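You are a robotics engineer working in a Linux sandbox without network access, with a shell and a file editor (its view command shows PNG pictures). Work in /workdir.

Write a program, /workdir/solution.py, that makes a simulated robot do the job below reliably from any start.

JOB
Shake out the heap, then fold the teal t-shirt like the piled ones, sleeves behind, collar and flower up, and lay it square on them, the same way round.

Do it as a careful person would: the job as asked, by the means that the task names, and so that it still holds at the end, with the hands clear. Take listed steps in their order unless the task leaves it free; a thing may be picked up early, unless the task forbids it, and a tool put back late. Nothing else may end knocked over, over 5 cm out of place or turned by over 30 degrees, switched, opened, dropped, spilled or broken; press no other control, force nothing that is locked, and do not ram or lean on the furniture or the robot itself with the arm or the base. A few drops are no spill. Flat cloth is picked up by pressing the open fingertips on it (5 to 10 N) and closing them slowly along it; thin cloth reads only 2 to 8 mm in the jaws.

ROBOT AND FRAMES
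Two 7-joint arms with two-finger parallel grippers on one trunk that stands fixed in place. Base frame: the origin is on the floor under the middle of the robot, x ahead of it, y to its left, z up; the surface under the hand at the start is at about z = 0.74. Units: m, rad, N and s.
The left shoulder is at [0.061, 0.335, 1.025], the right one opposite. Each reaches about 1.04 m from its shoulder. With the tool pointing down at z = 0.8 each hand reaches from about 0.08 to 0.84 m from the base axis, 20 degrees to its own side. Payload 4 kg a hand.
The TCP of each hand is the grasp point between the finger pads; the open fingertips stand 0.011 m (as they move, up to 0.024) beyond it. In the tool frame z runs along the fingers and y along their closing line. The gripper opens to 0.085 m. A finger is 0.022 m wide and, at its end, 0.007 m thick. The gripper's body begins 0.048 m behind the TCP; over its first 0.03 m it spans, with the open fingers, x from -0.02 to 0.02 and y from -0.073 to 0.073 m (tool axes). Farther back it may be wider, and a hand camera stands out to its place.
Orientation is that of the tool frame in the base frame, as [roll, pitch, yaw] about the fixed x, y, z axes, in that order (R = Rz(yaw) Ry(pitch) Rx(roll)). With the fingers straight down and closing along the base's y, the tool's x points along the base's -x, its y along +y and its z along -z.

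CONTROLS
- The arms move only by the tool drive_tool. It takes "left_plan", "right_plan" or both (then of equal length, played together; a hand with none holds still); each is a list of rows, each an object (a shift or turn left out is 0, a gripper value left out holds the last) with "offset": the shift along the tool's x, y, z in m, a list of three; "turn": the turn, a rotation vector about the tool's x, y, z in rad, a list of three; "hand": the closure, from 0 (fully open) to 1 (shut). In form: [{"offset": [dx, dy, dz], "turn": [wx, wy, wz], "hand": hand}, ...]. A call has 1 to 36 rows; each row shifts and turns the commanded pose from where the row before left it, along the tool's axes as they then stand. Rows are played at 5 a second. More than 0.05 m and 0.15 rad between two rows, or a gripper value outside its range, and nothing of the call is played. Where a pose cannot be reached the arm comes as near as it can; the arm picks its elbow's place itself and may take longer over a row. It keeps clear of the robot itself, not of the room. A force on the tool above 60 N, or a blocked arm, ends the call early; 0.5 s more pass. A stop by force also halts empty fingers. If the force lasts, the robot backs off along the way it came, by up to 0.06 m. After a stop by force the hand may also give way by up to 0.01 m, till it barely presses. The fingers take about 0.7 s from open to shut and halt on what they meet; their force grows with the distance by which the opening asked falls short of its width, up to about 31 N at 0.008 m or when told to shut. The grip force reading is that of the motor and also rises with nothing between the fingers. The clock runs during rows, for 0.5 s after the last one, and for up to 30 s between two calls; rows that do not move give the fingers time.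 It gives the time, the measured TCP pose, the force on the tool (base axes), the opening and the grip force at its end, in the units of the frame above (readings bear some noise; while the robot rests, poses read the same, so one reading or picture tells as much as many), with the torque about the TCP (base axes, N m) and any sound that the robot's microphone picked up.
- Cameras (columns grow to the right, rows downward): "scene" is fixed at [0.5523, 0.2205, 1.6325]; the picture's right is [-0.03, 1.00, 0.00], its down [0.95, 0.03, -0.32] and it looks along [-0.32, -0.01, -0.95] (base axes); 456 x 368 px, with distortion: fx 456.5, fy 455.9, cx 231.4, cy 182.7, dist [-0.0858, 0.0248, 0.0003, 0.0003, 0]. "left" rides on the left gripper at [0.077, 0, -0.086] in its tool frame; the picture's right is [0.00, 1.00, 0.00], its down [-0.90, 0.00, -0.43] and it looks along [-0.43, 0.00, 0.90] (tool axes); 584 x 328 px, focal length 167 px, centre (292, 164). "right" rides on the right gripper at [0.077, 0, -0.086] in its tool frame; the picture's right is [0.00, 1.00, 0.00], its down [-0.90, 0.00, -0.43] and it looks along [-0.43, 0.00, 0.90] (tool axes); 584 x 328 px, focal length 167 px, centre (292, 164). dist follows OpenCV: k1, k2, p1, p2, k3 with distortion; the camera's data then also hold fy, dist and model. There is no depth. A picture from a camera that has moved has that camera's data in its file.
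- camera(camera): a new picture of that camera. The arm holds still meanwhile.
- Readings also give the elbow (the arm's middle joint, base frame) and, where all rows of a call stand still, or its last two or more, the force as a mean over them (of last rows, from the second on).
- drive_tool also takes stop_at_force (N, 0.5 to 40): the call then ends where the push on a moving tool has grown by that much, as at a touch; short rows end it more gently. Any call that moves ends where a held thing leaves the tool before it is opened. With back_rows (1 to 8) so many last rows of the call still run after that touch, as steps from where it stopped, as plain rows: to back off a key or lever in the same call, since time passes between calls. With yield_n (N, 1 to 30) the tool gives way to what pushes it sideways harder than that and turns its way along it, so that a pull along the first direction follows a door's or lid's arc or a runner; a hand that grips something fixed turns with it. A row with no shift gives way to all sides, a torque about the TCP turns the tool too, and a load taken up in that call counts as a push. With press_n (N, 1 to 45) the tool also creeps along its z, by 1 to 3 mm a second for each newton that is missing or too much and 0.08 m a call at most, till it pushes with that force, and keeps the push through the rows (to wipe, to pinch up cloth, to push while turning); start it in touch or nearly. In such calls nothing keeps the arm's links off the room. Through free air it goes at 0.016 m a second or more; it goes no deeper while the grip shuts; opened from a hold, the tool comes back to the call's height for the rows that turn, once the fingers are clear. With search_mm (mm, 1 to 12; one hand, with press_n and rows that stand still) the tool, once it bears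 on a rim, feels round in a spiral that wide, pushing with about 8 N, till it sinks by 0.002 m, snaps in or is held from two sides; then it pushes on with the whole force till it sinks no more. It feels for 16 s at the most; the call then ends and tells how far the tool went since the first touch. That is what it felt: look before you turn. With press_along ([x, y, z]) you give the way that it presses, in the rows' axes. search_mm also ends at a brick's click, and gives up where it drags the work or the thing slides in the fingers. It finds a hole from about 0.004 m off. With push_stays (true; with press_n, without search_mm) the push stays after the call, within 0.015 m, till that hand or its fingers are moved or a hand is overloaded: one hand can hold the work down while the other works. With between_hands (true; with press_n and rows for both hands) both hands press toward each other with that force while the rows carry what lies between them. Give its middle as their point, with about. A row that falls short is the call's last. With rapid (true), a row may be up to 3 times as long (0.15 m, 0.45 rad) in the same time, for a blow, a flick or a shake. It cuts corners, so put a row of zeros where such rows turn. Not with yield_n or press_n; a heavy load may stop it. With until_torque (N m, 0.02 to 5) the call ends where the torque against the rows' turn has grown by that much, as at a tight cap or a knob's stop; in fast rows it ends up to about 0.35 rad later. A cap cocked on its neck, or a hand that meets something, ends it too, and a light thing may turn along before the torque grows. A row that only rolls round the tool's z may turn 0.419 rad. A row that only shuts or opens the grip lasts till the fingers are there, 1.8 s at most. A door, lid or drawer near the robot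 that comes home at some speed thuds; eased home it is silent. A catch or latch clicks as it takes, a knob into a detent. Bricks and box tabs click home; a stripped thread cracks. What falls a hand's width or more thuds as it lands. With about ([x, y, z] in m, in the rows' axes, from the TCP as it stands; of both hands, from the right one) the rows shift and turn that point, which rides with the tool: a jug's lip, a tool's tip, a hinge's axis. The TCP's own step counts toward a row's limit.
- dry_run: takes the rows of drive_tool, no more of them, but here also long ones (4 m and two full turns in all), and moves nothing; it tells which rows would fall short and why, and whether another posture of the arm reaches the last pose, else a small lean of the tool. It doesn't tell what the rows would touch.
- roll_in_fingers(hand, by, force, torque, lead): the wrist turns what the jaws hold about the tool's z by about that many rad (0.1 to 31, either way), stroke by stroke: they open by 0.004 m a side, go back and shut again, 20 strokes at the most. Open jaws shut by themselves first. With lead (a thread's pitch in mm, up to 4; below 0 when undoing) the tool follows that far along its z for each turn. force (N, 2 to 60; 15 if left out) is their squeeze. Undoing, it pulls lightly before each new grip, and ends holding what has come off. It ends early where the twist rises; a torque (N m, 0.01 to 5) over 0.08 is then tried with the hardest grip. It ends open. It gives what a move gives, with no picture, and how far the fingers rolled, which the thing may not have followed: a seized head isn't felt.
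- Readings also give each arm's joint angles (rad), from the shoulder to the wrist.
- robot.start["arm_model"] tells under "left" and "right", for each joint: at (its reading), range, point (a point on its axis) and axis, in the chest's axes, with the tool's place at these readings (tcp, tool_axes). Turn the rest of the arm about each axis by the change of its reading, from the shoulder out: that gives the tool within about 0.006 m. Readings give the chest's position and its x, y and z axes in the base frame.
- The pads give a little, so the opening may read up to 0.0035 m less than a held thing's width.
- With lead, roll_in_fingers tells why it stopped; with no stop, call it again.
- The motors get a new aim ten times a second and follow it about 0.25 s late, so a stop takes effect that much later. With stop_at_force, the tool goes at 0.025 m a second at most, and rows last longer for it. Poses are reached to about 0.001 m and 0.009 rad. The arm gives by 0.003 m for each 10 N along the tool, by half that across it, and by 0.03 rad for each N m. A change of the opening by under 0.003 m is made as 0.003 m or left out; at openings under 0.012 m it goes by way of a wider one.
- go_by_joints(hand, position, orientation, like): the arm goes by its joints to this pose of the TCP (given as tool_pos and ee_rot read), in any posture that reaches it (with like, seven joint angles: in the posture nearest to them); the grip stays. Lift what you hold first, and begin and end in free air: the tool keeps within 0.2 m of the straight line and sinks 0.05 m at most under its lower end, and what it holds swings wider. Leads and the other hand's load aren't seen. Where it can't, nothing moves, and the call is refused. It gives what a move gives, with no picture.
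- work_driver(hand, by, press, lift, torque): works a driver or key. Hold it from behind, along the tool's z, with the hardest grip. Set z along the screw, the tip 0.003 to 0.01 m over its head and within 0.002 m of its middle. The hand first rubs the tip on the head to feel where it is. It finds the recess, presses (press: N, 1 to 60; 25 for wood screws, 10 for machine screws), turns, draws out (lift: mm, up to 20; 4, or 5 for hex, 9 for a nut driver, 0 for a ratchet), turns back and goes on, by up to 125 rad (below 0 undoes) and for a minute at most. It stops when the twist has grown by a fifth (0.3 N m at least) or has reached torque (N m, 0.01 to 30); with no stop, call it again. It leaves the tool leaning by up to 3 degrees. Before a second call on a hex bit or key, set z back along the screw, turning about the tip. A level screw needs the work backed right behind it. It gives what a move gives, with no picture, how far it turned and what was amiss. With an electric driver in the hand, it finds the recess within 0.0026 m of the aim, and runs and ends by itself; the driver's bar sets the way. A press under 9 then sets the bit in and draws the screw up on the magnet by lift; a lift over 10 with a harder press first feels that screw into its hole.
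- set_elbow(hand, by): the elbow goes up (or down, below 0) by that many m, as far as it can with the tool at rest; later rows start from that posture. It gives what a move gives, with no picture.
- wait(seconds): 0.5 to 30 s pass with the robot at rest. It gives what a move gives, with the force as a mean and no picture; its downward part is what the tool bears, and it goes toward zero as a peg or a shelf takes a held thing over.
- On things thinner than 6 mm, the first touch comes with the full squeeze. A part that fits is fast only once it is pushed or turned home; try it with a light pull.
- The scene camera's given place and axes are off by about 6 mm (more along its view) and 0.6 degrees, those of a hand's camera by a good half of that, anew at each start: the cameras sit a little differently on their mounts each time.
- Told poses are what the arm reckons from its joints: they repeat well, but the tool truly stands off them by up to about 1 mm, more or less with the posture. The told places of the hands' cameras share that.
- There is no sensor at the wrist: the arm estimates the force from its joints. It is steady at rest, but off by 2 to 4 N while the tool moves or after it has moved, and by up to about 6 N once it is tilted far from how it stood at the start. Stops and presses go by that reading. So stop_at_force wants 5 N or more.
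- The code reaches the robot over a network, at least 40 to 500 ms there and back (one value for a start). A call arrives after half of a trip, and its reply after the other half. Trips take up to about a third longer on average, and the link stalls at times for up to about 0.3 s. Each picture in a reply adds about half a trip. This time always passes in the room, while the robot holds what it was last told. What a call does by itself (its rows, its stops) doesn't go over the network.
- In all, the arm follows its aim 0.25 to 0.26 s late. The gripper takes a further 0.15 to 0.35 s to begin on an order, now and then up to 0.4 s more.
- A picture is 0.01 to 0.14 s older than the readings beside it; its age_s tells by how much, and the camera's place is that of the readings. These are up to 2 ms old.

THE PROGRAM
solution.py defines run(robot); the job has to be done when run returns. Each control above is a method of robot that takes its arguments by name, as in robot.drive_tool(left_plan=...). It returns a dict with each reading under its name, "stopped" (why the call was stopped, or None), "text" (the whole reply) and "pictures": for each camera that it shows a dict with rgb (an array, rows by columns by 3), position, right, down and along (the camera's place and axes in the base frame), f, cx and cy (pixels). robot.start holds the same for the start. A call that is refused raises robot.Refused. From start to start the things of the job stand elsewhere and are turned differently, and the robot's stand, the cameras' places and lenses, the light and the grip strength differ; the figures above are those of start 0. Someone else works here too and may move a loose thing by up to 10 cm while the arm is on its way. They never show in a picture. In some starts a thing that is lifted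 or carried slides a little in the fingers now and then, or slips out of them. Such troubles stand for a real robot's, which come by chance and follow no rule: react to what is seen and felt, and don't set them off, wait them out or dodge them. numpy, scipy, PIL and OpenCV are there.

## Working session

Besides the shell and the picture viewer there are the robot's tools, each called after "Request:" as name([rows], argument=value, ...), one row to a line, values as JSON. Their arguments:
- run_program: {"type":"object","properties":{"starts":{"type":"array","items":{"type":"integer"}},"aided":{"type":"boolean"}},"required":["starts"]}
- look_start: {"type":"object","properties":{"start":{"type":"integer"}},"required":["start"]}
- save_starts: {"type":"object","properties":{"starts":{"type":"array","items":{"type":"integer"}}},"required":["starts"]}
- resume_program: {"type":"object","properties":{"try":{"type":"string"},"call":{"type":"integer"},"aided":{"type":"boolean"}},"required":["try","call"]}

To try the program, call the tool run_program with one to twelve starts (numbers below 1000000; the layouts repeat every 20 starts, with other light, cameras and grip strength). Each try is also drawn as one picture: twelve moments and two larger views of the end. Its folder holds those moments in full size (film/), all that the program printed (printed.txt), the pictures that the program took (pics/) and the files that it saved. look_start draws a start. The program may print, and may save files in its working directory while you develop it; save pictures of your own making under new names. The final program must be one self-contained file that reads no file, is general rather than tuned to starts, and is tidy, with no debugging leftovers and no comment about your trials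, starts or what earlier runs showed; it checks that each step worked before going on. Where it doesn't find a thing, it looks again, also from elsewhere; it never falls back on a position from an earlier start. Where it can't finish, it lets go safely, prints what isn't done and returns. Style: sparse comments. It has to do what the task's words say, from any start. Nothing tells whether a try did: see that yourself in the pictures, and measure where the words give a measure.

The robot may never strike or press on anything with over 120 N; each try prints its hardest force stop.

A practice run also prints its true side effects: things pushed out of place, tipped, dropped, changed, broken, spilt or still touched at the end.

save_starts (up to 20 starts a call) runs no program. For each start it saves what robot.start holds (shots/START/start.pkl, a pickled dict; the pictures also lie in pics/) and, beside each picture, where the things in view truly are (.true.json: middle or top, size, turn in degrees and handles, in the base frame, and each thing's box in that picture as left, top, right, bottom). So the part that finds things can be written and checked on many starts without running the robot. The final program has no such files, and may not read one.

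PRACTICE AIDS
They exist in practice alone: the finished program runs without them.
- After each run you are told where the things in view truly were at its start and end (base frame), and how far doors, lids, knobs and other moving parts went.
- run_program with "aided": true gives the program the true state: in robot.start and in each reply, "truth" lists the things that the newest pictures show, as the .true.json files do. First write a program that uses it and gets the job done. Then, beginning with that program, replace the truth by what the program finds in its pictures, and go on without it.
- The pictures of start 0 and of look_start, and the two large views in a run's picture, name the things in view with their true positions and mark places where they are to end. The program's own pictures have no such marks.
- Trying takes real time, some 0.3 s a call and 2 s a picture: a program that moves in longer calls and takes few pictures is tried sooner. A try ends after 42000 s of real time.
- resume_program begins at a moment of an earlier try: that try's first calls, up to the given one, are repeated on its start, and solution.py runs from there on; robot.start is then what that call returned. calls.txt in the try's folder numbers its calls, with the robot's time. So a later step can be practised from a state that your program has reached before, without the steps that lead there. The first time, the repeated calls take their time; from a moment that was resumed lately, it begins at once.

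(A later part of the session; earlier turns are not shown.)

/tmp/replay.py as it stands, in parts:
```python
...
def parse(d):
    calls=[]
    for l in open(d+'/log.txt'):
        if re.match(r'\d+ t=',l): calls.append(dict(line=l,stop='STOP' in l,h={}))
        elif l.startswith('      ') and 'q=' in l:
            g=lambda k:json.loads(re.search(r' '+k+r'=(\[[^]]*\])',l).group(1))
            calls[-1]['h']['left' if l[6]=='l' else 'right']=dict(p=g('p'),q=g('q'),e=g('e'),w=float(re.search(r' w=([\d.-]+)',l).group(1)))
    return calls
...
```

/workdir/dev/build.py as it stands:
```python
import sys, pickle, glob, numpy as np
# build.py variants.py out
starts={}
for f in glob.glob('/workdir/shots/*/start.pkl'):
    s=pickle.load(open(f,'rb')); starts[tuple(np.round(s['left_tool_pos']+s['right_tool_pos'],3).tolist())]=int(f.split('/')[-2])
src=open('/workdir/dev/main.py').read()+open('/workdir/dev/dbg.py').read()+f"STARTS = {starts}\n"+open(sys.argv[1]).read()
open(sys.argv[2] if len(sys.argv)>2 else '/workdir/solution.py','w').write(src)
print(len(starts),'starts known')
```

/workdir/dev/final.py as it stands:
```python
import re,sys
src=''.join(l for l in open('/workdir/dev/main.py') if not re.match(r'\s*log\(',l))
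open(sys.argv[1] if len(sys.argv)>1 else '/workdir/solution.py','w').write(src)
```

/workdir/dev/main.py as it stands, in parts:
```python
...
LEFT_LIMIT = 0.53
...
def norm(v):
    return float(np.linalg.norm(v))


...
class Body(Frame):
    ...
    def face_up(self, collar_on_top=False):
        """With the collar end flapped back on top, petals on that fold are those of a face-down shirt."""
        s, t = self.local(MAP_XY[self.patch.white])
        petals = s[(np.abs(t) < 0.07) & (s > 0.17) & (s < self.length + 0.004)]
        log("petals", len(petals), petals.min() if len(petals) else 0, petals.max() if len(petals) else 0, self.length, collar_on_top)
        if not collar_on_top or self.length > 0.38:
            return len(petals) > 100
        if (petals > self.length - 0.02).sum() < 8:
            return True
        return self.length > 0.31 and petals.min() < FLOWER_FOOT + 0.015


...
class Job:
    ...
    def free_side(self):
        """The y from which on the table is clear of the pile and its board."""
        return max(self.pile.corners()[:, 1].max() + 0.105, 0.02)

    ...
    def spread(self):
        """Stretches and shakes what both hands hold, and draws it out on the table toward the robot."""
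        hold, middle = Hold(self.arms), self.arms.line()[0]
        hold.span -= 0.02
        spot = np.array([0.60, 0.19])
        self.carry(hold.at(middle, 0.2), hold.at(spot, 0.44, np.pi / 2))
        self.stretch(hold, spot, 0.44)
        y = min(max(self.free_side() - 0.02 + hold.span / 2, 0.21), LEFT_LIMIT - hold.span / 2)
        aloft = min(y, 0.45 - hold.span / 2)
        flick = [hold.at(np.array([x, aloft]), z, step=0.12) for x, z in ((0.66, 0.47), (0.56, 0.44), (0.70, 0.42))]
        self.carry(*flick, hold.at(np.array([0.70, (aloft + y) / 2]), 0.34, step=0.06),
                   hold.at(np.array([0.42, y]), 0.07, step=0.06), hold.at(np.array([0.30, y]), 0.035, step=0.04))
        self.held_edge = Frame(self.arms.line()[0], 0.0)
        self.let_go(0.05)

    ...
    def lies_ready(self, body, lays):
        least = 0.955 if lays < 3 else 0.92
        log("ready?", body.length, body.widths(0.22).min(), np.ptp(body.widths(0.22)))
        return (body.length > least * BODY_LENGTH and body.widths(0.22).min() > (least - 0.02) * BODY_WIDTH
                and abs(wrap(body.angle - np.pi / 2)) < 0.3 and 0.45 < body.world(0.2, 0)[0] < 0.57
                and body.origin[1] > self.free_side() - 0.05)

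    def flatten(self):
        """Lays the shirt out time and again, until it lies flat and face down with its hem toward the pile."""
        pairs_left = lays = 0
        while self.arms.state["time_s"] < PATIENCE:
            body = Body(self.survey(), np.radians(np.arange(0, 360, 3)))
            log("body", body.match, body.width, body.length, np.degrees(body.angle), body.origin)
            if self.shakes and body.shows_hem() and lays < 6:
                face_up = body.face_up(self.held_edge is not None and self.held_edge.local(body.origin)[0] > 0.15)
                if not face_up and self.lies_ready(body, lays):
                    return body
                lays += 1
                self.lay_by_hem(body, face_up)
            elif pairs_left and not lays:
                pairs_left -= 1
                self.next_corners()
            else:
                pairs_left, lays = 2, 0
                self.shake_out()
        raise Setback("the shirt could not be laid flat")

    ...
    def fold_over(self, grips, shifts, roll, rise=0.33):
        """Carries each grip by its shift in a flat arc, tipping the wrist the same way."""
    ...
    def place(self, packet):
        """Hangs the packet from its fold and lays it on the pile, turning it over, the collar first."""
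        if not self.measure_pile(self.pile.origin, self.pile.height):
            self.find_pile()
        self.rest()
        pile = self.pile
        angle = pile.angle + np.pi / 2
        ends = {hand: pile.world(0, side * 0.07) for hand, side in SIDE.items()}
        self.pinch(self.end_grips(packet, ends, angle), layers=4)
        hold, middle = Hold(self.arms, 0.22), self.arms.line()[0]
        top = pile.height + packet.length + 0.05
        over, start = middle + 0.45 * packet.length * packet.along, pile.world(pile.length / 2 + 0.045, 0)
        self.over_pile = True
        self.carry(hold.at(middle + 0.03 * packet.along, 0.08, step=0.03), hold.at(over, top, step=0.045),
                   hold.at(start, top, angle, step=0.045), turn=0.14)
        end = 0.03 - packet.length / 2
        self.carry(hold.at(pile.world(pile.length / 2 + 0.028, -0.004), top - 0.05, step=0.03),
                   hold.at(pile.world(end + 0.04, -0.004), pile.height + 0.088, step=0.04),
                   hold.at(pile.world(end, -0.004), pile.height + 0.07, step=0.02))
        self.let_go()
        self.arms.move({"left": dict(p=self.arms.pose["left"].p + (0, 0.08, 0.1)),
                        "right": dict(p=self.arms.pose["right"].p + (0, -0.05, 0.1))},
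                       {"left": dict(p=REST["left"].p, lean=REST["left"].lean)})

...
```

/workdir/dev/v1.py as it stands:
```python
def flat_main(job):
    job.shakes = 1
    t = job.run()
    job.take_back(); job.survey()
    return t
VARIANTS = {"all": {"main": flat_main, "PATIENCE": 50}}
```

```bash
cd /workdir/dev; cp main.py old/main_f.py; python3 - <<'EOF'
s=open('main.py').read()
def rep(a,b,n=1):
    global s
    assert s.count(a)==n,(a,s.count(a))
    s=s.replace(a,b)
rep("end = 0.03 - packet.length / 2","end = 0.031 - packet.length / 2")
rep("pile.height + 0.088","pile.height + 0.081"); rep("pile.height + 0.07, step","pile.height + 0.063, step")
rep("y = min(max(self.free_side() - 0.02 + hold.span / 2, 0.21), LEFT_LIMIT - hold.span / 2)","y = min(self.free_side() + max(hold.span / 2 - 0.02, 0.2), LEFT_LIMIT - hold.span / 2)")
rep('''        if (petals > self.length - 0.02).sum() < 8:
            return True
''','''        if (petals > self.length - 0.02).sum() < 8:
            return self.length < 0.34 or len(petals) > 8
''')
rep("0.955 if lays < 3 else 0.92","0.955 if lays < 4 else 0.92"); rep("and lays < 6:","and lays < 7:")
open('main.py','w').write(s)
EOF
python3 final.py /tmp/final.py; awk 'length>120 {print FILENAME": "FNR": "length}' /tmp/final.py; sed -n 1,320p /tmp/final.py
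```

```text
"""Shakes out a heaped t-shirt, folds it like the piled ones and lays it on the pile.

The shirt is hung from one tip, then from pairs of corners, until its hem shows. By the hem it is
laid face down; sides and hem are folded onto its back, and it is turned over onto the pile.
"""
from collections import namedtuple

import cv2
import numpy as np
from scipy import ndimage
from scipy.spatial.transform import Rotation as Rot

TABLE = 0.74
HANDS = ("left", "right")
SIDE = {"left": 1, "right": -1}
SHOULDER = {hand: np.array([0.06, 0.333 * side, 1.025]) for hand, side in SIDE.items()}
UPPER_ARM, FOREARM, WRIST = 0.421, 0.314, 0.31
NEAREST, REACH = 0.25, 0.712
FINGERTIP = 0.0243
FULL_OPENING = 0.0852
LEFT_LIMIT = 0.53
BODY_WIDTH, BODY_LENGTH = 0.32, 0.43
FLOWER_FOOT = 0.238
CELL = 0.002
MAP_CORNER = np.array([1.0, 0.68])
MAP_SHAPE = (400, 620)

Pose = namedtuple("Pose", "p facing lean")
Grip = namedtuple("Grip", "xy facing lean")

REST = {"left": Pose(np.array([0.465, 0.29, 1.165]), 0.0, np.array([-0.1, 0.0])),
        "right": Pose(np.array([0.43, -0.08, 1.04]), -0.05, np.array([-0.05, -0.05]))}
POSTURE = {"left": [0.15, 0.15, 0.05, 1.35, 0.0, 1.55], "right": [0.6, 0.35, 0.0, 1.5, 0.0, 1.15]}


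class Setback(Exception):
    """A step did not work; the shirt has to be looked at anew."""


# Geometry

def norm(v):
    return float(np.linalg.norm(v))


def unit(v):
    return np.asarray(v, float) / max(norm(v), 1e-9)


def heading(v):
    return float(np.arctan2(v[1], v[0]))


def toward(angle):
    return np.array([np.cos(angle), np.sin(angle)])


def wrap(angle, period=2 * np.pi):
    return (angle + period / 2) % period - period / 2


def above(xy, height):
    return np.array([xy[0], xy[1], TABLE + height])


class Frame:
    """Axes on the table: the first runs along `angle`, the second to its left."""

    def __init__(self, origin, angle):
        self.origin, self.angle = np.asarray(origin, float), angle
        self.along, self.across = toward(angle), toward(angle + np.pi / 2)

    def local(self, xy):
        return (xy - self.origin) @ self.along, (xy - self.origin) @ self.across

    def world(self, s, t):
        return self.origin + s * self.along + t * self.across


# Pictures

MAP_XY = (MAP_CORNER - CELL * np.moveaxis(np.indices(MAP_SHAPE), 0, -1)).astype(np.float32)


def to_cell(xy):
    return tuple(np.round((MAP_CORNER - xy) / CELL).astype(int))


def disc(radius):
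    size = 2 * int(radius / CELL) + 1
    return cv2.getStructuringElement(cv2.MORPH_ELLIPSE, (size, size))


def project(pic, points):
    d = np.asarray(points, np.float32) - np.asarray(pic["position"], np.float32)
    x, y, z = (d @ np.asarray(pic[k], np.float32) for k in ("right", "down", "along"))
    ahead = z > 1e-3
    x, y = x / np.maximum(z, 1e-3), y / np.maximum(z, 1e-3)
    if pic.get("dist") is not None:
        k1, k2, p1, p2, k3 = (float(k) for k in pic["dist"])
        r2 = np.minimum(x * x + y * y, 1.0)
        gain = 1 + r2 * (k1 + r2 * (k2 + r2 * k3))
        x, y = (x * gain + 2 * p1 * x * y + p2 * (r2 + 2 * x * x),
                y * gain + 2 * p2 * x * y + p1 * (r2 + 2 * y * y))
    u, v = pic["f"] * x + pic["cx"], pic.get("fy", pic["f"]) * y + pic["cy"]
    return np.where(ahead, u, -1e4).astype(np.float32), np.where(ahead, v, -1e4).astype(np.float32)


def to_map(pic, mask, height):
    """A mask of the picture as seen from straight above, if it lies at this height."""
    u, v = project(pic, np.dstack([MAP_XY, np.full(MAP_SHAPE, TABLE + height, np.float32)]))
    return cv2.remap(mask.astype(np.float32), u, v, cv2.INTER_LINEAR) > 0.5


def chroma(pic):
    light = np.log(cv2.GaussianBlur(pic["rgb"].astype(np.float32), (0, 0), 1.0) + 4)
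    return light[..., 2] - light[..., 1], light[..., 1] - light[..., 0]


def mat_colour(pic):
    """The green mat is the colour reference of each camera."""
    blue, green = chroma(pic)
    mat = (green > 0.22) & (pic["rgb"][..., 1] > 50)
    return float(np.percentile(blue[mat], 35)), float(np.median(green[mat]))


def teal(pic, mat):
    blue, green = chroma(pic)
    mask = ((blue - mat[0] > 0.09) & (green - mat[1] > -0.13)).astype(np.uint8)
    return cv2.morphologyEx(mask, cv2.MORPH_OPEN, np.ones((3, 3), np.uint8))


def white(pic, mat):
    blue, green = chroma(pic)
    mask = ((blue - mat[0] > 0.0) & (green - mat[1] < -0.22)).astype(np.uint8)
    return cv2.morphologyEx(mask, cv2.MORPH_OPEN, np.ones((2, 2), np.uint8), anchor=(0, 0))


def blobs(mask, least_area):
    mask = cv2.morphologyEx(mask.astype(np.uint8), cv2.MORPH_CLOSE, np.ones((3, 3), np.uint8))
    count, labels, stats, _ = cv2.connectedComponentsWithStats(mask)
    areas = stats[:, cv2.CC_STAT_AREA] * CELL ** 2
    return [labels == i for i in sorted(range(1, count), key=lambda i: -areas[i]) if areas[i] >= least_area]


class Patch:
    """A piece of teal cloth on the map."""

    def __init__(self, teal_cells, white_cells=None):
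        self.teal, self.white = teal_cells, white_cells
        self.mask = ndimage.binary_fill_holes(teal_cells)
        self.xy = MAP_XY[self.mask].astype(float)
        self.middle = self.xy.mean(0)

    def inward(self, tip):
        return unit(self.xy[np.linalg.norm(self.xy - tip, axis=1) < 0.05].mean(0) - tip)

    def extreme(self, score):
        return self.xy[score > score.max() - 0.003].mean(0)

    def tips(self):
        """What stands out of the bulk, the farthest first."""
        core = cv2.morphologyEx(self.mask.astype(np.uint8), cv2.MORPH_OPEN, disc(0.05))
        out = cv2.distanceTransform(1 - core, cv2.DIST_L2, 5)[self.mask] * CELL
        if not core.any():
            out = np.linalg.norm(self.xy - self.middle, axis=1)
        found = []
        while len(found) < 4 and out.max() >= 0:
            found.append(self.xy[out.argmax()])
            out[np.linalg.norm(self.xy - found[-1], axis=1) < 0.07] = -1
        return found


def flowered(cells):
    """Flat, squarish teal things with a whole flower on them, each with the flower's place."""
    found = []
    for blob in blobs(cells, 0.012):
        patch = Patch(blob)
        holes = blobs(patch.mask & ~patch.teal, 0.004)
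        size = cv2.minAreaRect(patch.xy.astype(np.float32))[1]
        if holes and 0.82 * size[0] * size[1] < len(patch.xy) * CELL ** 2 < 0.085:
            found.append((patch, MAP_XY[holes[0]].mean(0).astype(float)))
    return found


class Body(Frame):
    """Cloth with a square end, such as the hem; the first axis runs from that end up its middle."""

    def __init__(self, patch, angles):
        xy, area, depth = patch.xy[::3], 3 * CELL ** 2, 0.16

        def fit(angle):
            s, t = Frame((0, 0), angle).local(xy)
            hem = np.partition(s, 150)[150] - 150 * area / BODY_WIDTH
            zone = s < hem + depth
            low, high = np.percentile(t[zone], [5, 95])
            low, high = low - (high - low) / 18, high + (high - low) / 18
            inside = (zone & (s > hem) & (t > low) & (t < high)).sum()
            return inside / (zone.sum() + depth * (high - low) / area - inside), angle, hem, low, high

        coarse = max(fit(angle) for angle in angles)[1]
        self.match, angle, hem, low, high = max(fit(coarse + d) for d in np.radians(np.arange(-3, 3.1, 0.5)))
        self.patch, self.width = patch, high - low
        self.set_axes(Frame((0, 0), angle).world(hem, (low + high) / 2), angle)
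        if self.length > 0.15:
            last = min(0.22, self.length - 0.05) if self.width > 0.22 else self.length - 0.07
            slope, offset = (self.side_line(1, last) + self.side_line(-1, last)) / 2
            self.set_axes(self.world(0, offset), angle + slope)

    def set_axes(self, origin, angle):
        super().__init__(origin, angle)
        self.s, self.t = self.local(self.patch.xy)
        self.length = np.max(self.s, initial=0.0, where=np.abs(self.t) < 0.08)

    def side_at(self, s, side):
        return side * np.max(side * self.t, initial=0.0, where=np.abs(self.s - s) < 0.008)

    def side_line(self, side, last):
        stations = np.arange(0.04, last, 0.01)
        return np.polyfit(stations, [self.side_at(s, side) for s in stations], 1)

    def widths(self, last):
        return np.array([self.side_at(s, 1) - self.side_at(s, -1) for s in np.arange(0.03, last, 0.01)])

    def hem_at(self, t):
        return np.min(self.s, initial=0.1, where=np.abs(self.t - t) < 0.008)

    def corner(self, side):
        return self.patch.extreme(np.where(self.s < 0.12, side * self.t - self.s, -1.0))

    def shows_hem(self):
        return self.match > 0.945 and 0.9 < self.width / BODY_WIDTH < 1.07

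    def face_up(self, collar_on_top=False):
        """With the collar end flapped back on top, petals on that fold are those of a face-down shirt."""
        s, t = self.local(MAP_XY[self.patch.white])
        petals = s[(np.abs(t) < 0.07) & (s > 0.17) & (s < self.length + 0.004)]
        if not collar_on_top or self.length > 0.38:
            return len(petals) > 100
        if (petals > self.length - 0.02).sum() < 8:
            return self.length < 0.34 or len(petals) > 8
        return self.length > 0.31 and petals.min() < FLOWER_FOOT + 0.015


class Pile(Frame):
    """The top shirt of the pile; its first axis points to the collar."""

    def __init__(self, patch, flower, height):
        body = Body(patch, heading(patch.middle - flower) + np.radians(np.arange(-36, 37, 3)))
        s, t = body.s, body.t
        super().__init__(body.world((s.min() + s.max()) / 2, (t.min() + t.max()) / 2), body.angle)
        self.length, self.width, self.height, self.flower = np.ptp(s) + 0.006, np.ptp(t) + 0.003, height, flower

    def corners(self, margin=0.0):
        return np.array([self.world(i * (self.length / 2 + margin), j * (self.width / 2 + margin))
                         for i in (-1, 1) for j in (-1, 1)])

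    def near(self, xy, margin):
        s, t = self.local(xy)
        return abs(s) < self.length / 2 + margin and abs(t) < self.width / 2 + margin

    def blank(self, pic, mask):
        u, v = project(pic, [above(xy, z) for xy in self.corners(0.019) for z in (0.0, self.height)])
        if u.min() > -5e3:
            cv2.fillConvexPoly(mask, cv2.convexHull(np.c_[u, v].astype(np.int32)), 0)
        return mask


# Arms

def lean_turn(lean):
    return Rot.from_rotvec([-lean[1], lean[0], 0.0])


def tool_axes(pose):
    """Fingers down, camera on the side `facing`, the wrist leaning by the vector `lean`."""
    return (lean_turn(pose.lean) * Rot.from_euler("z", pose.facing)).as_matrix() @ np.diag([1.0, -1.0, -1.0])


def azimuth(hand, xy):
    return heading(np.asarray(xy)[:2] - SHOULDER[hand][:2])


def tool_up(lean):
    return np.append(np.sin(norm(lean)) * unit(lean), np.cos(norm(lean)))


def stance(hand, p, lean):
    """The wrist's distance from the shoulder, and how far the tool bends down from the forearm."""
    way = p + WRIST * tool_up(lean) - SHOULDER[hand]
    span = norm(way)
    cosine = (FOREARM ** 2 + span ** 2 - UPPER_ARM ** 2) / (2 * FOREARM * span)
    slope = np.arcsin(way[2] / span) - np.arccos(np.clip(cosine, -1, 1))
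    return span, slope + np.pi / 2 + np.dot(lean, unit(way[:2]))


def too_far(hand, p, lean, reach=REACH, most_bend=1.95):
    span, bend = stance(hand, p, lean)
    return span > reach or bend > most_bend


def too_near(hand, p, lean):
    span, bend = stance(hand, p, lean)
    return span < NEAREST or bend < 0.12


def by_wall(p, lean):
    """Whether the wrist comes near the wall or, higher up, its peg rail."""
    wrist = p + WRIST * tool_up(lean)
    return wrist[1] > 0.45 + 1.2 * max(0.0, 1.17 - wrist[2])


def reachable(hand, pose, *limits):
    """The pose, leaning as little more as the arm needs to get there."""
    lean, nudge = np.asarray(pose.lean, float), 0.02 * toward(azimuth(hand, pose.p))
    while too_far(hand, pose.p, lean, *limits) and norm(lean - nudge) < 1.6:
        lean = lean - nudge
    while too_near(hand, pose.p, lean) and norm(lean + nudge) < 1.6:
        lean = lean + nudge
    while by_wall(pose.p, lean) and lean[1] > -0.8:
```

```bash
sed -n '470,1000p' /tmp/final.py
```

```text
                leg[hand]["lean"] = self.spread * out
        return leg


def line_grips(spots, end_spots, end_angle, spread=0.0):
    """Grips that close across the line between the hands and keep the wrists in range until the end."""
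    angle = line_angle(spots["left"], spots["right"])
    grips = {}
    for hand, side in SIDE.items():
        roll = max(angle - azimuth(hand, spots[hand]), end_angle - azimuth(hand, end_spots[hand]))
        twist = -np.pi if roll > 2.8 else 0.0
        grips[hand] = plan_grip(hand, spots[hand], angle + twist, side * spread * toward(angle))
    return grips


# The job

JAWS, WIDE_JAWS = 0.046, 0.056
INSET = 0.016
LAYER = 0.002
# Height and share of the opening, row by row: the fingertips reach farther as they close.
CLOSING = [(-0.004, 1.0), (-0.004, 0.5), (-0.0026, 0.5), (-0.0026, 0.0), (0.001, 0.0)]
# A fold takes up cloth, so the hands stop this much short of the mirror image.
SHORT_FIRST, SHORT_SECOND, SHORT_HEM = {"left": 0.032, "right": 0.022}, {"left": 0.018, "right": 0.018}, 0.033
LAST_RESTART, PATIENCE = 850.0, 1300.0


class Job:
    def __init__(self, robot):
        self.robot, self.arms = robot, Arms(robot)
        self.mat, self.pile, self.patch = {}, None, None
        self.held_edge, self.shakes, self.over_pile = None, 0, False
        self.looked_again, self.flaw = False, None

    def expect(self, good, trouble):
        """With no time left to begin anew, a flaw is only noted."""
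        self.flaw = None if good else trouble
        if not good and self.arms.state["time_s"] < LAST_RESTART:
            raise Setback(trouble)

    # Looking

    def look(self, camera):
        pic = self.robot.camera(camera=camera)["pictures"][camera]
        if camera not in self.mat:
            self.mat[camera] = mat_colour(pic)
        return pic, teal(pic, self.mat[camera])

    def get_ready(self):
        arms = self.arms
        for hand in ("right", "left"):
            if abs(arms.pose[hand].facing - azimuth(hand, arms.pose[hand].p)) > 2.0:
                arms.go_by_joints(hand, REST[hand])
        self.rest()
        for hand in HANDS:
            self.look(hand)

    def rest(self):
        """Takes both hands up and away, and keeps the elbows from wandering toward the wall."""
        arms = self.arms
        rise = {hand: dict(p=np.append(pose.p[:2], max(pose.p[2], TABLE + 0.14)), lean=pose.lean)
                for hand, pose in arms.pose.items()}
        home = {hand: dict(p=REST[hand].p, lean=REST[hand].lean, opening=FULL_OPENING,
                           facing=np.clip(REST[hand].facing, pose.facing - 0.7, pose.facing + 0.7))
                for hand, pose in arms.pose.items()}
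        arms.move(rise, home, paired=True)
        for hand, slack in (("left", 0.4), ("right", 0.8)):
            pose, shoulder = arms.pose[hand], arms.state[hand + "_joint angles"][0]
            if (abs(shoulder - POSTURE[hand][0]) > slack or abs(pose.facing - REST[hand].facing) > 0.05
                    or norm(pose.p - REST[hand].p) > 0.02):
                arms.go_by_joints(hand, REST[hand])

    def flower_near(self, xy, height):
        pic, mask = self.look("right")
        found = flowered(to_map(pic, mask, height))
        return (pic, *min(found, key=lambda f: norm(f[1] - xy))) if found else None

    def look_over(self, xy, height):
        self.arms.move({"right": dict(p=above(xy - (0.07, 0.0), 0.30), facing=0.0, lean=(-0.3, 0.0))})
        return self.flower_near(xy, height)

    def find_pile(self):
        """The pile's height comes from two views of its flower, its outline from straight above."""
        height = 0.05
        for y in (-0.08, -0.35, 0.1):
            first = self.look_over(np.array([0.44, y]), height)
            if first is None:
                continue
            second = self.look_over(first[2] + (0.0, -0.2 if y > first[2][1] else 0.2), height)
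            if second is None:
                continue
            slopes = [(flower - np.array(pic["position"])[:2]) / (pic["position"][2] - TABLE - height)
                      for pic, _, flower in (first, second)]
            gap = slopes[0] - slopes[1]
            measured = height + float((first[2] - second[2]) @ gap / (gap @ gap))
            if 0.01 < measured < 0.12 and self.measure_pile(second[1].middle, measured):
                return
        raise Setback("the pile was not found")

    def measure_pile(self, xy, height):
        top = self.look_over(xy, height)
        if top is not None:
            self.pile = Pile(top[1], top[2], height)
        return top is not None

    def survey(self, height=0.006):
        """Finds the shirt from the resting hands; a pile that has been moved is measured again first."""
        self.rest()
        seen = self.flower_near(self.pile.flower, self.pile.height)
        if seen and not self.over_pile and 0.025 < norm(seen[2] - self.pile.flower) < 0.15:
            self.measure_pile(seen[1].middle, self.pile.height)
            self.rest()
        for camera in HANDS:
            pic, mask = self.look(camera)
            found = blobs(to_map(pic, self.pile.blank(pic, mask), height), 0.008)
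            if found:
                self.patch = Patch(found[0], to_map(pic, white(pic, self.mat[camera]), height))
                return self.patch
        raise Setback("the shirt was not found")

    def drift(self, hand, xy, height):
        """How far the cloth round xy lies from where it was seen before, by a look from close by."""
        pic, mask = self.look(hand)
        now = ndimage.binary_fill_holes(to_map(pic, self.pile.blank(pic, mask), height))
        (i, j), half, most = to_cell(xy), 20, 6
        before, now = (np.pad(m, half + most).astype(np.float32) for m in (self.patch.mask, now))
        window = before[i + most:i + most + 2 * half + 1, j + most:j + most + 2 * half + 1]
        size = 2 * (half + most) + 1
        misfit = cv2.matchTemplate(now[i:i + size, j:j + size], window, cv2.TM_SQDIFF) / window.size
        shifts = np.moveaxis(np.indices(misfit.shape), 0, -1) - most
        best = np.unravel_index((misfit + 0.0006 * (shifts ** 2).sum(2)).argmin(), misfit.shape)
        if misfit[best] > 0.2 and not self.looked_again:
            self.looked_again = True
            raise Setback("the shirt has moved")
        return -CELL * shifts[best]

    # Handling

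    def press_shut(self, hands, jaws):
        self.arms.play([{hand: (self.arms.pose[hand], opening) for hand in hands}
                        for opening in (None, None, None, None, 0.6 * jaws, 0.0)], press_n=7)

    def pinch(self, grips, jaws=JAWS, layers=1):
        """Presses the open fingertips on the cloth and closes them along it."""
        arms = self.arms

        def over(height, **more):
            return {hand: dict(p=above(xy, height + 0.011 * np.sin(norm(lean))) + FINGERTIP * tool_up(lean),
                               facing=facing, lean=lean, **more) for hand, (xy, facing, lean) in todo.items()}

        for hand, grip in grips.items():
            if norm(arms.pose[hand].p - REST[hand].p) < 0.02 and grip.facing < REST[hand].facing - 0.7:
                arms.go_by_joints(hand, REST[hand]._replace(facing=grip.facing))
        todo = grips
        arms.move(over(0.11, opening=jaws), paired=True)
        grips = todo = {hand: grip._replace(xy=grip.xy + self.drift(hand, grip.xy, 0.003 + 0.003 * layers))
                        for hand, grip in grips.items()}
        self.looked_again = False
        on_board = any(self.pile.near(grip.xy, 0.08) for grip in grips.values())
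        thick = LAYER * (layers - 1)
        for feel in (on_board, True, True):
            if feel:
                if any(arms.state[hand + "_gripper_width"] < jaws - 0.005 for hand in todo):
                    arms.move(over(0.02 + thick), over(0.02 + thick, opening=jaws + 0.012))
                arms.move(over(thick, step=0.02), stop_at_force=6)
                self.press_shut(todo, jaws)
            else:
                arms.move(over(0.012 + thick, step=0.04),
                          *(over(height + thick, opening=part * jaws) for height, part in CLOSING))
            todo = {hand: grip for hand, grip in todo.items() if not arms.holds(hand)}
            if not todo:
                return grips
        raise Setback("the cloth could not be pinched")

    def carry(self, *legs, hands=HANDS, **options):
        done = self.arms.move(*legs, **{"paired": hands == HANDS, **options})
        if not all(self.arms.holds(hand) for hand in hands):
            raise Setback("the cloth slipped out")
        if not done and "stop_at_force" not in options:
            raise Setback("a move was stopped")

    def let_go(self, opening=0.036):
        """Opens the jaws a little and backs out along the fingers."""
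        arms = self.arms

        def back(distance, **more):
            return {hand: dict(p=pose.p - distance * tool_axes(pose)[:, 2], lean=pose.lean, **more)
                    for hand, pose in arms.pose.items()}

        arms.move(back(0.0, opening=opening), back(0.06, step=0.03))

    def put_down(self):
        """Draws out on the mat whatever still hangs in a hand, and opens both."""
        arms = self.arms
        self.held_edge = None
        holding = [hand for hand in HANDS if arms.holds(hand)]
        if holding and (self.over_pile or arms.pose[holding[0]].p[2] > TABLE + 0.1):
            hand = holding[0]
            spots = {"left": {"left": (0.64, 0.30), "right": (0.44, -0.02)},
                     "right": {"left": (0.44, 0.45), "right": (0.62, 0.20)}}[hand]
            rise = {h: dict(p=np.append(pose.p[:2], max(pose.p[2], TABLE + 0.3)), opening=None if h == hand else 0.06)
                    for h, pose in arms.pose.items()}
            arms.move(rise, {h: dict(p=above(xy, 0.46)) for h, xy in spots.items()}, paired=True)
            self.held_edge = Frame(np.subtract(spots[hand], (0.26, 0.0)), 0.0)
            arms.move({hand: dict(p=above(spots[hand], 0.3))}, {hand: dict(p=above(self.held_edge.origin, 0.07))})
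        self.let_go(FULL_OPENING)

    def fetch(self, xy, height):
        """The right hand brings the shirt back to the mat from the pile or from beside it."""
        grip = plan_grip("right", xy, azimuth("right", xy))
        self.arms.move({"right": dict(p=above(xy, 0.18), facing=grip.facing, lean=grip.lean, opening=WIDE_JAWS)})
        self.arms.move({"right": dict(p=above(xy, height + FINGERTIP), lean=grip.lean, step=0.02)}, stop_at_force=6)
        self.press_shut(["right"], WIDE_JAWS)
        self.carry({"right": dict(p=above(xy, 0.35))}, hands=["right"])
        self.put_down()

    def stretch(self, hold, xy, height):
        slack = hold.span
        hold.span = min(slack + 0.3, 0.60)
        self.carry(hold.at(xy, height, step=0.005), turn=0.1, stop_at_force=5)
        hold.span = max(self.arms.line()[2] - 0.018, slack - 0.01)

    def tip_grip(self, hand, tip):
        inward = self.patch.inward(tip)
        return plan_grip(hand, tip + 0.022 * inward, easy_facing(hand, tip, heading(inward)))

    # Unfolding

    def free_side(self):
        """The y from which on the table is clear of the pile and its board."""
        return max(self.pile.corners()[:, 1].max() + 0.105, 0.02)

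    def shake_out(self):
        """The left hand shakes the shirt by one tip and lays it out; the right takes the far end."""
        arms = self.arms
        tips = [tip for tip in self.patch.tips() if 0.02 < tip[1] < LEFT_LIMIT]
        if not tips and self.patch.middle[1] < 0.25:
            self.fetch(self.patch.extreme(-np.linalg.norm(self.patch.xy - self.patch.middle, axis=1)), 0.0)
            return
        tips = tips or [self.patch.extreme(-self.patch.xy[:, 1])]
        trailed = [tip for tip in tips if self.held_edge and self.held_edge.local(tip)[0] > 0.08]
        tip = trailed[0] if trailed else tips[self.shakes % len(tips)]
        self.shakes += 1
        arms.move({"right": dict(p=np.array([0.40, -0.2, 1.04]))})
        grip = self.pinch({"left": self.tip_grip("left", tip)}, WIDE_JAWS)["left"]
        start, end = np.array([0.43, self.free_side() + 0.04]), np.array([0.69, 0.49])
        way = unit(end - start)
        shakes = [{"left": dict(p=above(start + (0.05, 0.08) + 0.065 * sign * way, 0.57), step=0.14)}
                  for sign in (1, -1, 1, -1)]
        self.carry({"left": dict(p=above(grip.xy, 0.25))},
                   {"left": dict(p=above(start + (0.05, 0.08), 0.57), facing=heading(way))}, *shakes,
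                   {"left": dict(p=above(start, 0.52))}, hands=["left"])
        self.carry({"left": dict(p=above(start + 0.25 * way, 0.24)), "right": dict(facing=heading(way))},
                   {"left": dict(p=above(end, 0.12), step=0.06),
                    "right": dict(p=above(start + 0.08 * way, 0.29), lean=-0.3 * way, opening=WIDE_JAWS)},
                   hands=["left"])
        pic, mask = self.look("right")
        found = blobs(to_map(pic, self.pile.blank(pic, mask), 0.006), 0.004)
        if not found:
            raise Setback("the shirt's far end was not found")
        self.patch = Patch(found[0])
        tip = self.patch.extreme(np.linalg.norm(self.patch.xy - end, axis=1) * (self.patch.xy @ way < end @ way))
        self.pinch({"right": self.tip_grip("right", tip)}, WIDE_JAWS)
        self.spread()

    def spread(self):
        """Stretches and shakes what both hands hold, and draws it out on the table toward the robot."""
        hold, middle = Hold(self.arms), self.arms.line()[0]
        hold.span -= 0.02
        spot = np.array([0.60, 0.19])
        self.carry(hold.at(middle, 0.2), hold.at(spot, 0.44, np.pi / 2))
        self.stretch(hold, spot, 0.44)
        y = min(self.free_side() + max(hold.span / 2 - 0.02, 0.2), LEFT_LIMIT - hold.span / 2)
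        aloft = min(y, 0.45 - hold.span / 2)
        flick = [hold.at(np.array([x, aloft]), z, step=0.12) for x, z in ((0.66, 0.47), (0.56, 0.44), (0.70, 0.42))]
        self.carry(*flick, hold.at(np.array([0.70, (aloft + y) / 2]), 0.34, step=0.06),
                   hold.at(np.array([0.42, y]), 0.07, step=0.06), hold.at(np.array([0.30, y]), 0.035, step=0.04))
        self.held_edge = Frame(self.arms.line()[0], 0.0)
        self.let_go(0.05)

    def next_corners(self):
        """Takes the corner that trailed farthest, and the end of the held edge opposite it."""
        patch, frame = self.patch, self.held_edge
        s, t = frame.local(patch.xy)
        deep = patch.extreme(np.where(s > 0.6 * s.max(), s + 0.3 * np.abs(t), 0.0))
        side = -np.sign(frame.local(deep)[1])
        end = patch.extreme(side * t - 0.3 * s)
        tips = (end, deep) if side > 0 else (deep, end)
        self.pinch({hand: self.tip_grip(hand, tip) for hand, tip in zip(HANDS, tips)}, WIDE_JAWS)
        self.spread()

    def lay_by_hem(self, body, face_up):
        """Hangs the shirt from its hem and lays it face down, the hem toward the pile."""
        spots = []
        for side in (1, -1):
            t = body.local(body.corner(side))[1] - side * 0.024
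            spots.append(body.world(body.hem_at(t) + INSET, t))
        first_is_left = abs(wrap(heading(spots[0] - spots[1]) - 1.1)) < np.pi / 2
        spots = dict(zip(HANDS, spots if first_is_left else spots[::-1]))
        left_far = first_is_left == face_up
        angle = 0.1 if left_far else np.pi
        if abs(line_angle(spots["left"], spots["right"]) - angle) > 2.3:
            self.pinch(line_grips(spots, spots, np.pi / 2))
            self.spread()
            return
        hem = self.free_side() + 0.02 * face_up
        frame = Frame((0.53, hem if left_far else max(hem, 0.09)), np.pi / 2 + wrap(angle, np.pi))
        ends = {hand: frame.origin + side * 0.13 * toward(angle) for hand, side in SIDE.items()}
        self.pinch(line_grips(spots, ends, angle))
        hold, middle = Hold(self.arms), self.arms.line()[0]
        spot = np.array([0.53, 0.22])
        self.carry(hold.at(middle + 0.06 * body.along, 0.14),
                   hold.at(spot, 0.47, np.clip(np.pi / 2, hold.angle - 0.4, hold.angle + 0.4)))
        self.stretch(hold, spot, 0.47)
        run = min(0.47, (LEFT_LIMIT - 0.02 if left_far else 0.455) - frame.origin[1])
        self.carry(hold.at(frame.world(run, 0), 0.44, angle, rows=11))
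        legs = [hold.at(frame.world(s, 0), z, step=step)
                for s, z, step in ((run - 0.02, 0.38, 0.05), (0.07, 0.06, 0.06), (INSET, 0.031, 0.03))]
        for hand, way in legs[-1].items():
            way["lean"] = plan_grip(hand, way["p"][:2], way["facing"]).lean
        if not left_far:
            for leg, aside in zip(legs, (0.0, 0.25, 0.25)):
                leg["left"]["lean"] = np.array([-0.12, aside])
        self.carry(*legs)
        self.held_edge = frame
        if face_up:
            self.smooth_hem(-frame.along)
        self.let_go()

    def smooth_hem(self, way):
        """Opens the jaws and strokes out the lip that their pinch has left on the hem."""
        def low(distance, **more):
            leg = {}
            for hand, pose in self.arms.pose.items():
                x, y, z = np.abs(tool_axes(pose)[2])
                height = 0.023 * z + 0.023 * y + 0.011 * x + 0.004
                leg[hand] = dict(p=above(pose.p[:2] + distance * way, height), lean=pose.lean, **more)
            return leg

        self.arms.move(low(0.0), low(0.0, opening=0.036), low(0.05, step=0.017))

    def lies_ready(self, body, lays):
        least = 0.955 if lays < 4 else 0.92
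        return (body.length > least * BODY_LENGTH and body.widths(0.22).min() > (least - 0.02) * BODY_WIDTH
                and abs(wrap(body.angle - np.pi / 2)) < 0.3 and 0.45 < body.world(0.2, 0)[0] < 0.57
                and body.origin[1] > self.free_side() - 0.05)

    def flatten(self):
        """Lays the shirt out time and again, until it lies flat and face down with its hem toward the pile."""
        pairs_left = lays = 0
        while self.arms.state["time_s"] < PATIENCE:
            body = Body(self.survey(), np.radians(np.arange(0, 360, 3)))
            if self.shakes and body.shows_hem() and lays < 7:
                face_up = body.face_up(self.held_edge is not None and self.held_edge.local(body.origin)[0] > 0.15)
                if not face_up and self.lies_ready(body, lays):
                    return body
                lays += 1
                self.lay_by_hem(body, face_up)
            elif pairs_left and not lays:
                pairs_left -= 1
                self.next_corners()
            else:
                pairs_left, lays = 2, 0
                self.shake_out()
        raise Setback("the shirt could not be laid flat")

    # Folding

    def fold_over(self, grips, shifts, roll, rise=0.33):
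        """Carries each grip by its shift in a flat arc, tipping the wrist the same way."""
        start = {hand: self.arms.pose[hand] for hand in grips}
        legs = []
        for angle in np.linspace(0, np.pi, 9)[1:]:
            part = (1 - np.cos(angle)) / 2
            legs.append({hand: dict(p=above(pose.p[:2] + part * shifts[hand], FINGERTIP + 0.018 * angle / np.pi
                                            + rise * norm(shifts[hand]) * np.sin(angle)),
                                    lean=pose.lean + roll * unit(shifts[hand]) * angle / np.pi, step=0.04)
                         for hand, pose in start.items()})
        self.carry(*legs, turn=0.14, paired=False)
        self.let_go(0.03)

    def fold_side(self, body, side, line, short):
        """Folds sleeve and side over a line, given as slope and offset beside the body's axis."""
        sleeve = body.local(body.patch.extreme(np.where(body.s > 0.2, side * body.t + 0.2 * body.s, -1.0)))
        hem = body.hem_at(body.side_at(0.04, side) - side * 0.025) + 0.022
        places = {"left": (sleeve[0], sleeve[1] - side * 0.026), "right": (hem, body.side_at(hem, side) - side * INSET)}
        grips, shifts = {}, {}
        for hand, (s, t) in places.items():
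            xy = body.world(s, t)
            grips[hand] = plan_grip(hand, xy, easy_facing(hand, xy, body.angle))
            shifts[hand] = (2 * (np.polyval(line, s) - t) + side * short[hand]) * body.across
        self.fold_over(self.pinch(grips), shifts, 0.7)

    def end_grips(self, body, end_spots, end_angle):
        """Grips across the square end of a face-down strip, the left hand on the far side."""
        offset = max(body.width / 2 - 0.022, 0.063)
        spots = {hand: body.world(body.hem_at(-side * offset) + INSET, -side * offset) for hand, side in SIDE.items()}
        return line_grips(spots, end_spots or spots, end_angle, 0.22)

    def folded(self, body):
        body = Body(self.survey(0.012), body.angle + np.radians(np.arange(-9, 10, 3)))
        if body.length < 0.15:
            raise Setback("the folded shirt has lost its shape")
        return body

    def fold(self, body):
        """The strip is made a little narrow, as its flaps loosen when the packet hangs."""
        pile = self.pile
        strip = np.array([0.02, pile.width - 0.014])
        self.fold_side(body, -1, -strip / 2, SHORT_FIRST)
        whole, body = body, self.folded(body)
        self.expect(abs(2 * body.width - whole.width - np.polyval(strip, 0.08)) < 0.04,
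                    "the first side is folded badly")
        self.fold_side(body, 1, body.side_line(-1, body.length - 0.07) + strip, SHORT_SECOND)
        body = self.folded(body)
        widths = body.widths(body.length - 0.06) - pile.width
        self.expect(-0.035 < widths.min() and -0.02 < widths.max() < 0.018, "the sides are folded badly")
        shift = (2 * (body.length - pile.length - INSET) - SHORT_HEM) * body.along
        self.fold_over(self.pinch(self.end_grips(body, None, body.angle - np.pi / 2), layers=2),
                       {hand: shift for hand in HANDS}, 0.0)
        packet = self.folded(body)
        self.expect(abs(packet.length + 0.012 - pile.length) < 0.018 and np.ptp(packet.t) < pile.width + 0.025,
                    "the hem is folded badly")
        return packet

    def place(self, packet):
        """Hangs the packet from its fold and lays it on the pile, turning it over, the collar first."""
        if not self.measure_pile(self.pile.origin, self.pile.height):
            self.find_pile()
        self.rest()
        pile = self.pile
        angle = pile.angle + np.pi / 2
        ends = {hand: pile.world(0, side * 0.07) for hand, side in SIDE.items()}
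        self.pinch(self.end_grips(packet, ends, angle), layers=4)
        hold, middle = Hold(self.arms, 0.22), self.arms.line()[0]
        top = pile.height + packet.length + 0.05
        over, start = middle + 0.45 * packet.length * packet.along, pile.world(pile.length / 2 + 0.045, 0)
        self.over_pile = True
        self.carry(hold.at(middle + 0.03 * packet.along, 0.08, step=0.03), hold.at(over, top, step=0.045),
                   hold.at(start, top, angle, step=0.045), turn=0.14)
        end = 0.031 - packet.length / 2
        self.carry(hold.at(pile.world(pile.length / 2 + 0.028, -0.004), top - 0.05, step=0.03),
                   hold.at(pile.world(end + 0.04, -0.004), pile.height + 0.081, step=0.04),
                   hold.at(pile.world(end, -0.004), pile.height + 0.063, step=0.02))
        self.let_go()
        self.arms.move({"left": dict(p=self.arms.pose["left"].p + (0, 0.08, 0.1)),
                        "right": dict(p=self.arms.pose["right"].p + (0, -0.05, 0.1))},
                       {"left": dict(p=REST["left"].p, lean=REST["left"].lean)})

    def check_pile(self):
        pile = self.pile
        top = self.look_over(pile.origin, pile.height + 0.022)
        if top is None:
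            raise Setback("the shirt does not lie flower up on the pile")
        s, t = pile.local(top[1].xy)
        beyond = max(np.abs(s).max() - pile.length / 2, np.abs(t).max() - pile.width / 2)
        excess = max(np.ptp(s) - pile.length, np.ptp(t) - pile.width)
        squareness = len(s) * CELL ** 2 / (np.ptp(s) * np.ptp(t))
        along, aside = np.subtract(pile.local(top[2]), pile.local(pile.flower))
        self.expect(beyond < 0.025 and excess < 0.025 and squareness > 0.85
                    and -0.018 < along < 0.04 and abs(aside) < 0.025, "the shirt lies askew on the pile")

    def take_back(self):
        """Unless the shirt lies on the mat, it has stayed on the pile."""
        try:
            on_mat = len(self.survey().xy) * CELL ** 2 > 0.02
        except Setback:
            on_mat = False
        if not on_mat:
            self.fetch(self.pile.origin, self.pile.height)
        self.over_pile = False

    def attempt(self):
        if self.pile is None:
            self.get_ready()
            self.find_pile()
        if self.over_pile:
            self.take_back()
        self.place(self.fold(self.flatten()))
        self.check_pile()

    def run(self):
        """Gives None when the job is done, else what went wrong last."""
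        trouble = None
        for _ in range(12):
            if self.arms.state["time_s"] > PATIENCE:
                break
            try:
                if trouble:
                    self.put_down()
                self.attempt()
                trouble = None
                break
            except Setback as setback:
                trouble = setback
        try:
            if trouble:
                self.put_down()
            self.rest()
        except Setback as setback:
            trouble = trouble or setback
        return trouble or self.flaw


def run(robot):
    trouble = Job(robot).run()
    if trouble:
        print("Not done: the shirt is not folded and laid on the pile;", trouble)
```

```bash
cd /workdir/dev; python3 - <<'EOF'
s=open('main.py').read()
def rep(a,b,n=1):
    global s
    assert s.count(a)==n,(a,s.count(a))
    s=s.replace(a,b)
rep("FINGERTIP = 0.0243\n","FINGERTIP = 0.0243  # beyond the TCP, with the jaws shut\n")
rep("LEFT_LIMIT = 0.53\n","LEFT_LIMIT = 0.53  # keeps the hands off the wall\n")
rep("FLOWER_FOOT = 0.238\n","FLOWER_FOOT = 0.238  # from the hem\n")
rep("def fold_over(self, grips, shifts, roll, rise=0.33):","def fold_over(self, grips, shifts, roll):")
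rep("+ rise * norm(shifts[hand])","+ 0.33 * norm(shifts[hand])")
rep('print("Not done: the shirt is not folded and laid on the pile;", trouble)','print("Not done: the shirt does not lie neatly folded on the pile;", trouble)')
open('main.py','w').write(s)
EOF
python3 build.py v1.py /tmp/sol.py; mkdir -p /tmp/s1; cd /tmp/s1; SOL=/tmp/sol.py INIT=flat ANG=0 timeout 550 python3 /workdir/dev/sim.py 6 2>&1 | tail -3; cd /workdir/dev; python3 final.py; cd ..; python3 -c "
import ast,builtins
src=open('solution.py').read(); t=ast.parse(src); ns={}; exec(src,ns)
names={n.id for n in ast.walk(t) if isinstance(n,ast.Name) and isinstance(n.ctx,ast.Load)}
stored={n.id for n in ast.walk(t) if isinstance(n,ast.Name) and isinstance(n.ctx,ast.Store)}|{a.arg for n in ast.walk(t) if isinstance(n,ast.arguments) for a in n.args+([n.vararg] if n.vararg else [])+([n.kwarg] if n.kwarg else [])+n.kwonlyargs}|{n.name for n in ast.walk(t) if isinstance(n,(ast.FunctionDef,ast.ExceptHandler)) and n.name}
print('undefined',names-stored-set(ns)-set(dir(builtins)))
attrs={n.attr for n in ast.walk(t) if isinstance(n,ast.Attribute)}
print('unused',[n.name for n in ast.walk(t) if isinstance(n,ast.FunctionDef) and n.name not in names|attrs],[k for k in ns if k.isupper() and k not in names])
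"; grep -n "log(\|open(\|truth" solution.py
```

```text
32 starts known
end: the shirt does not lie flower up on the pile
seed 6 t=139 awake=36 real=125 edges(mm) near 94 far -196 right -466 left 390 top 28 neck [-0.14   0.409]
undefined set()
unused [] []
116:    light = np.log(cv2.GaussianBlur(pic["rgb"].astype(np.float32), (0, 0), 1.0) + 4)
```

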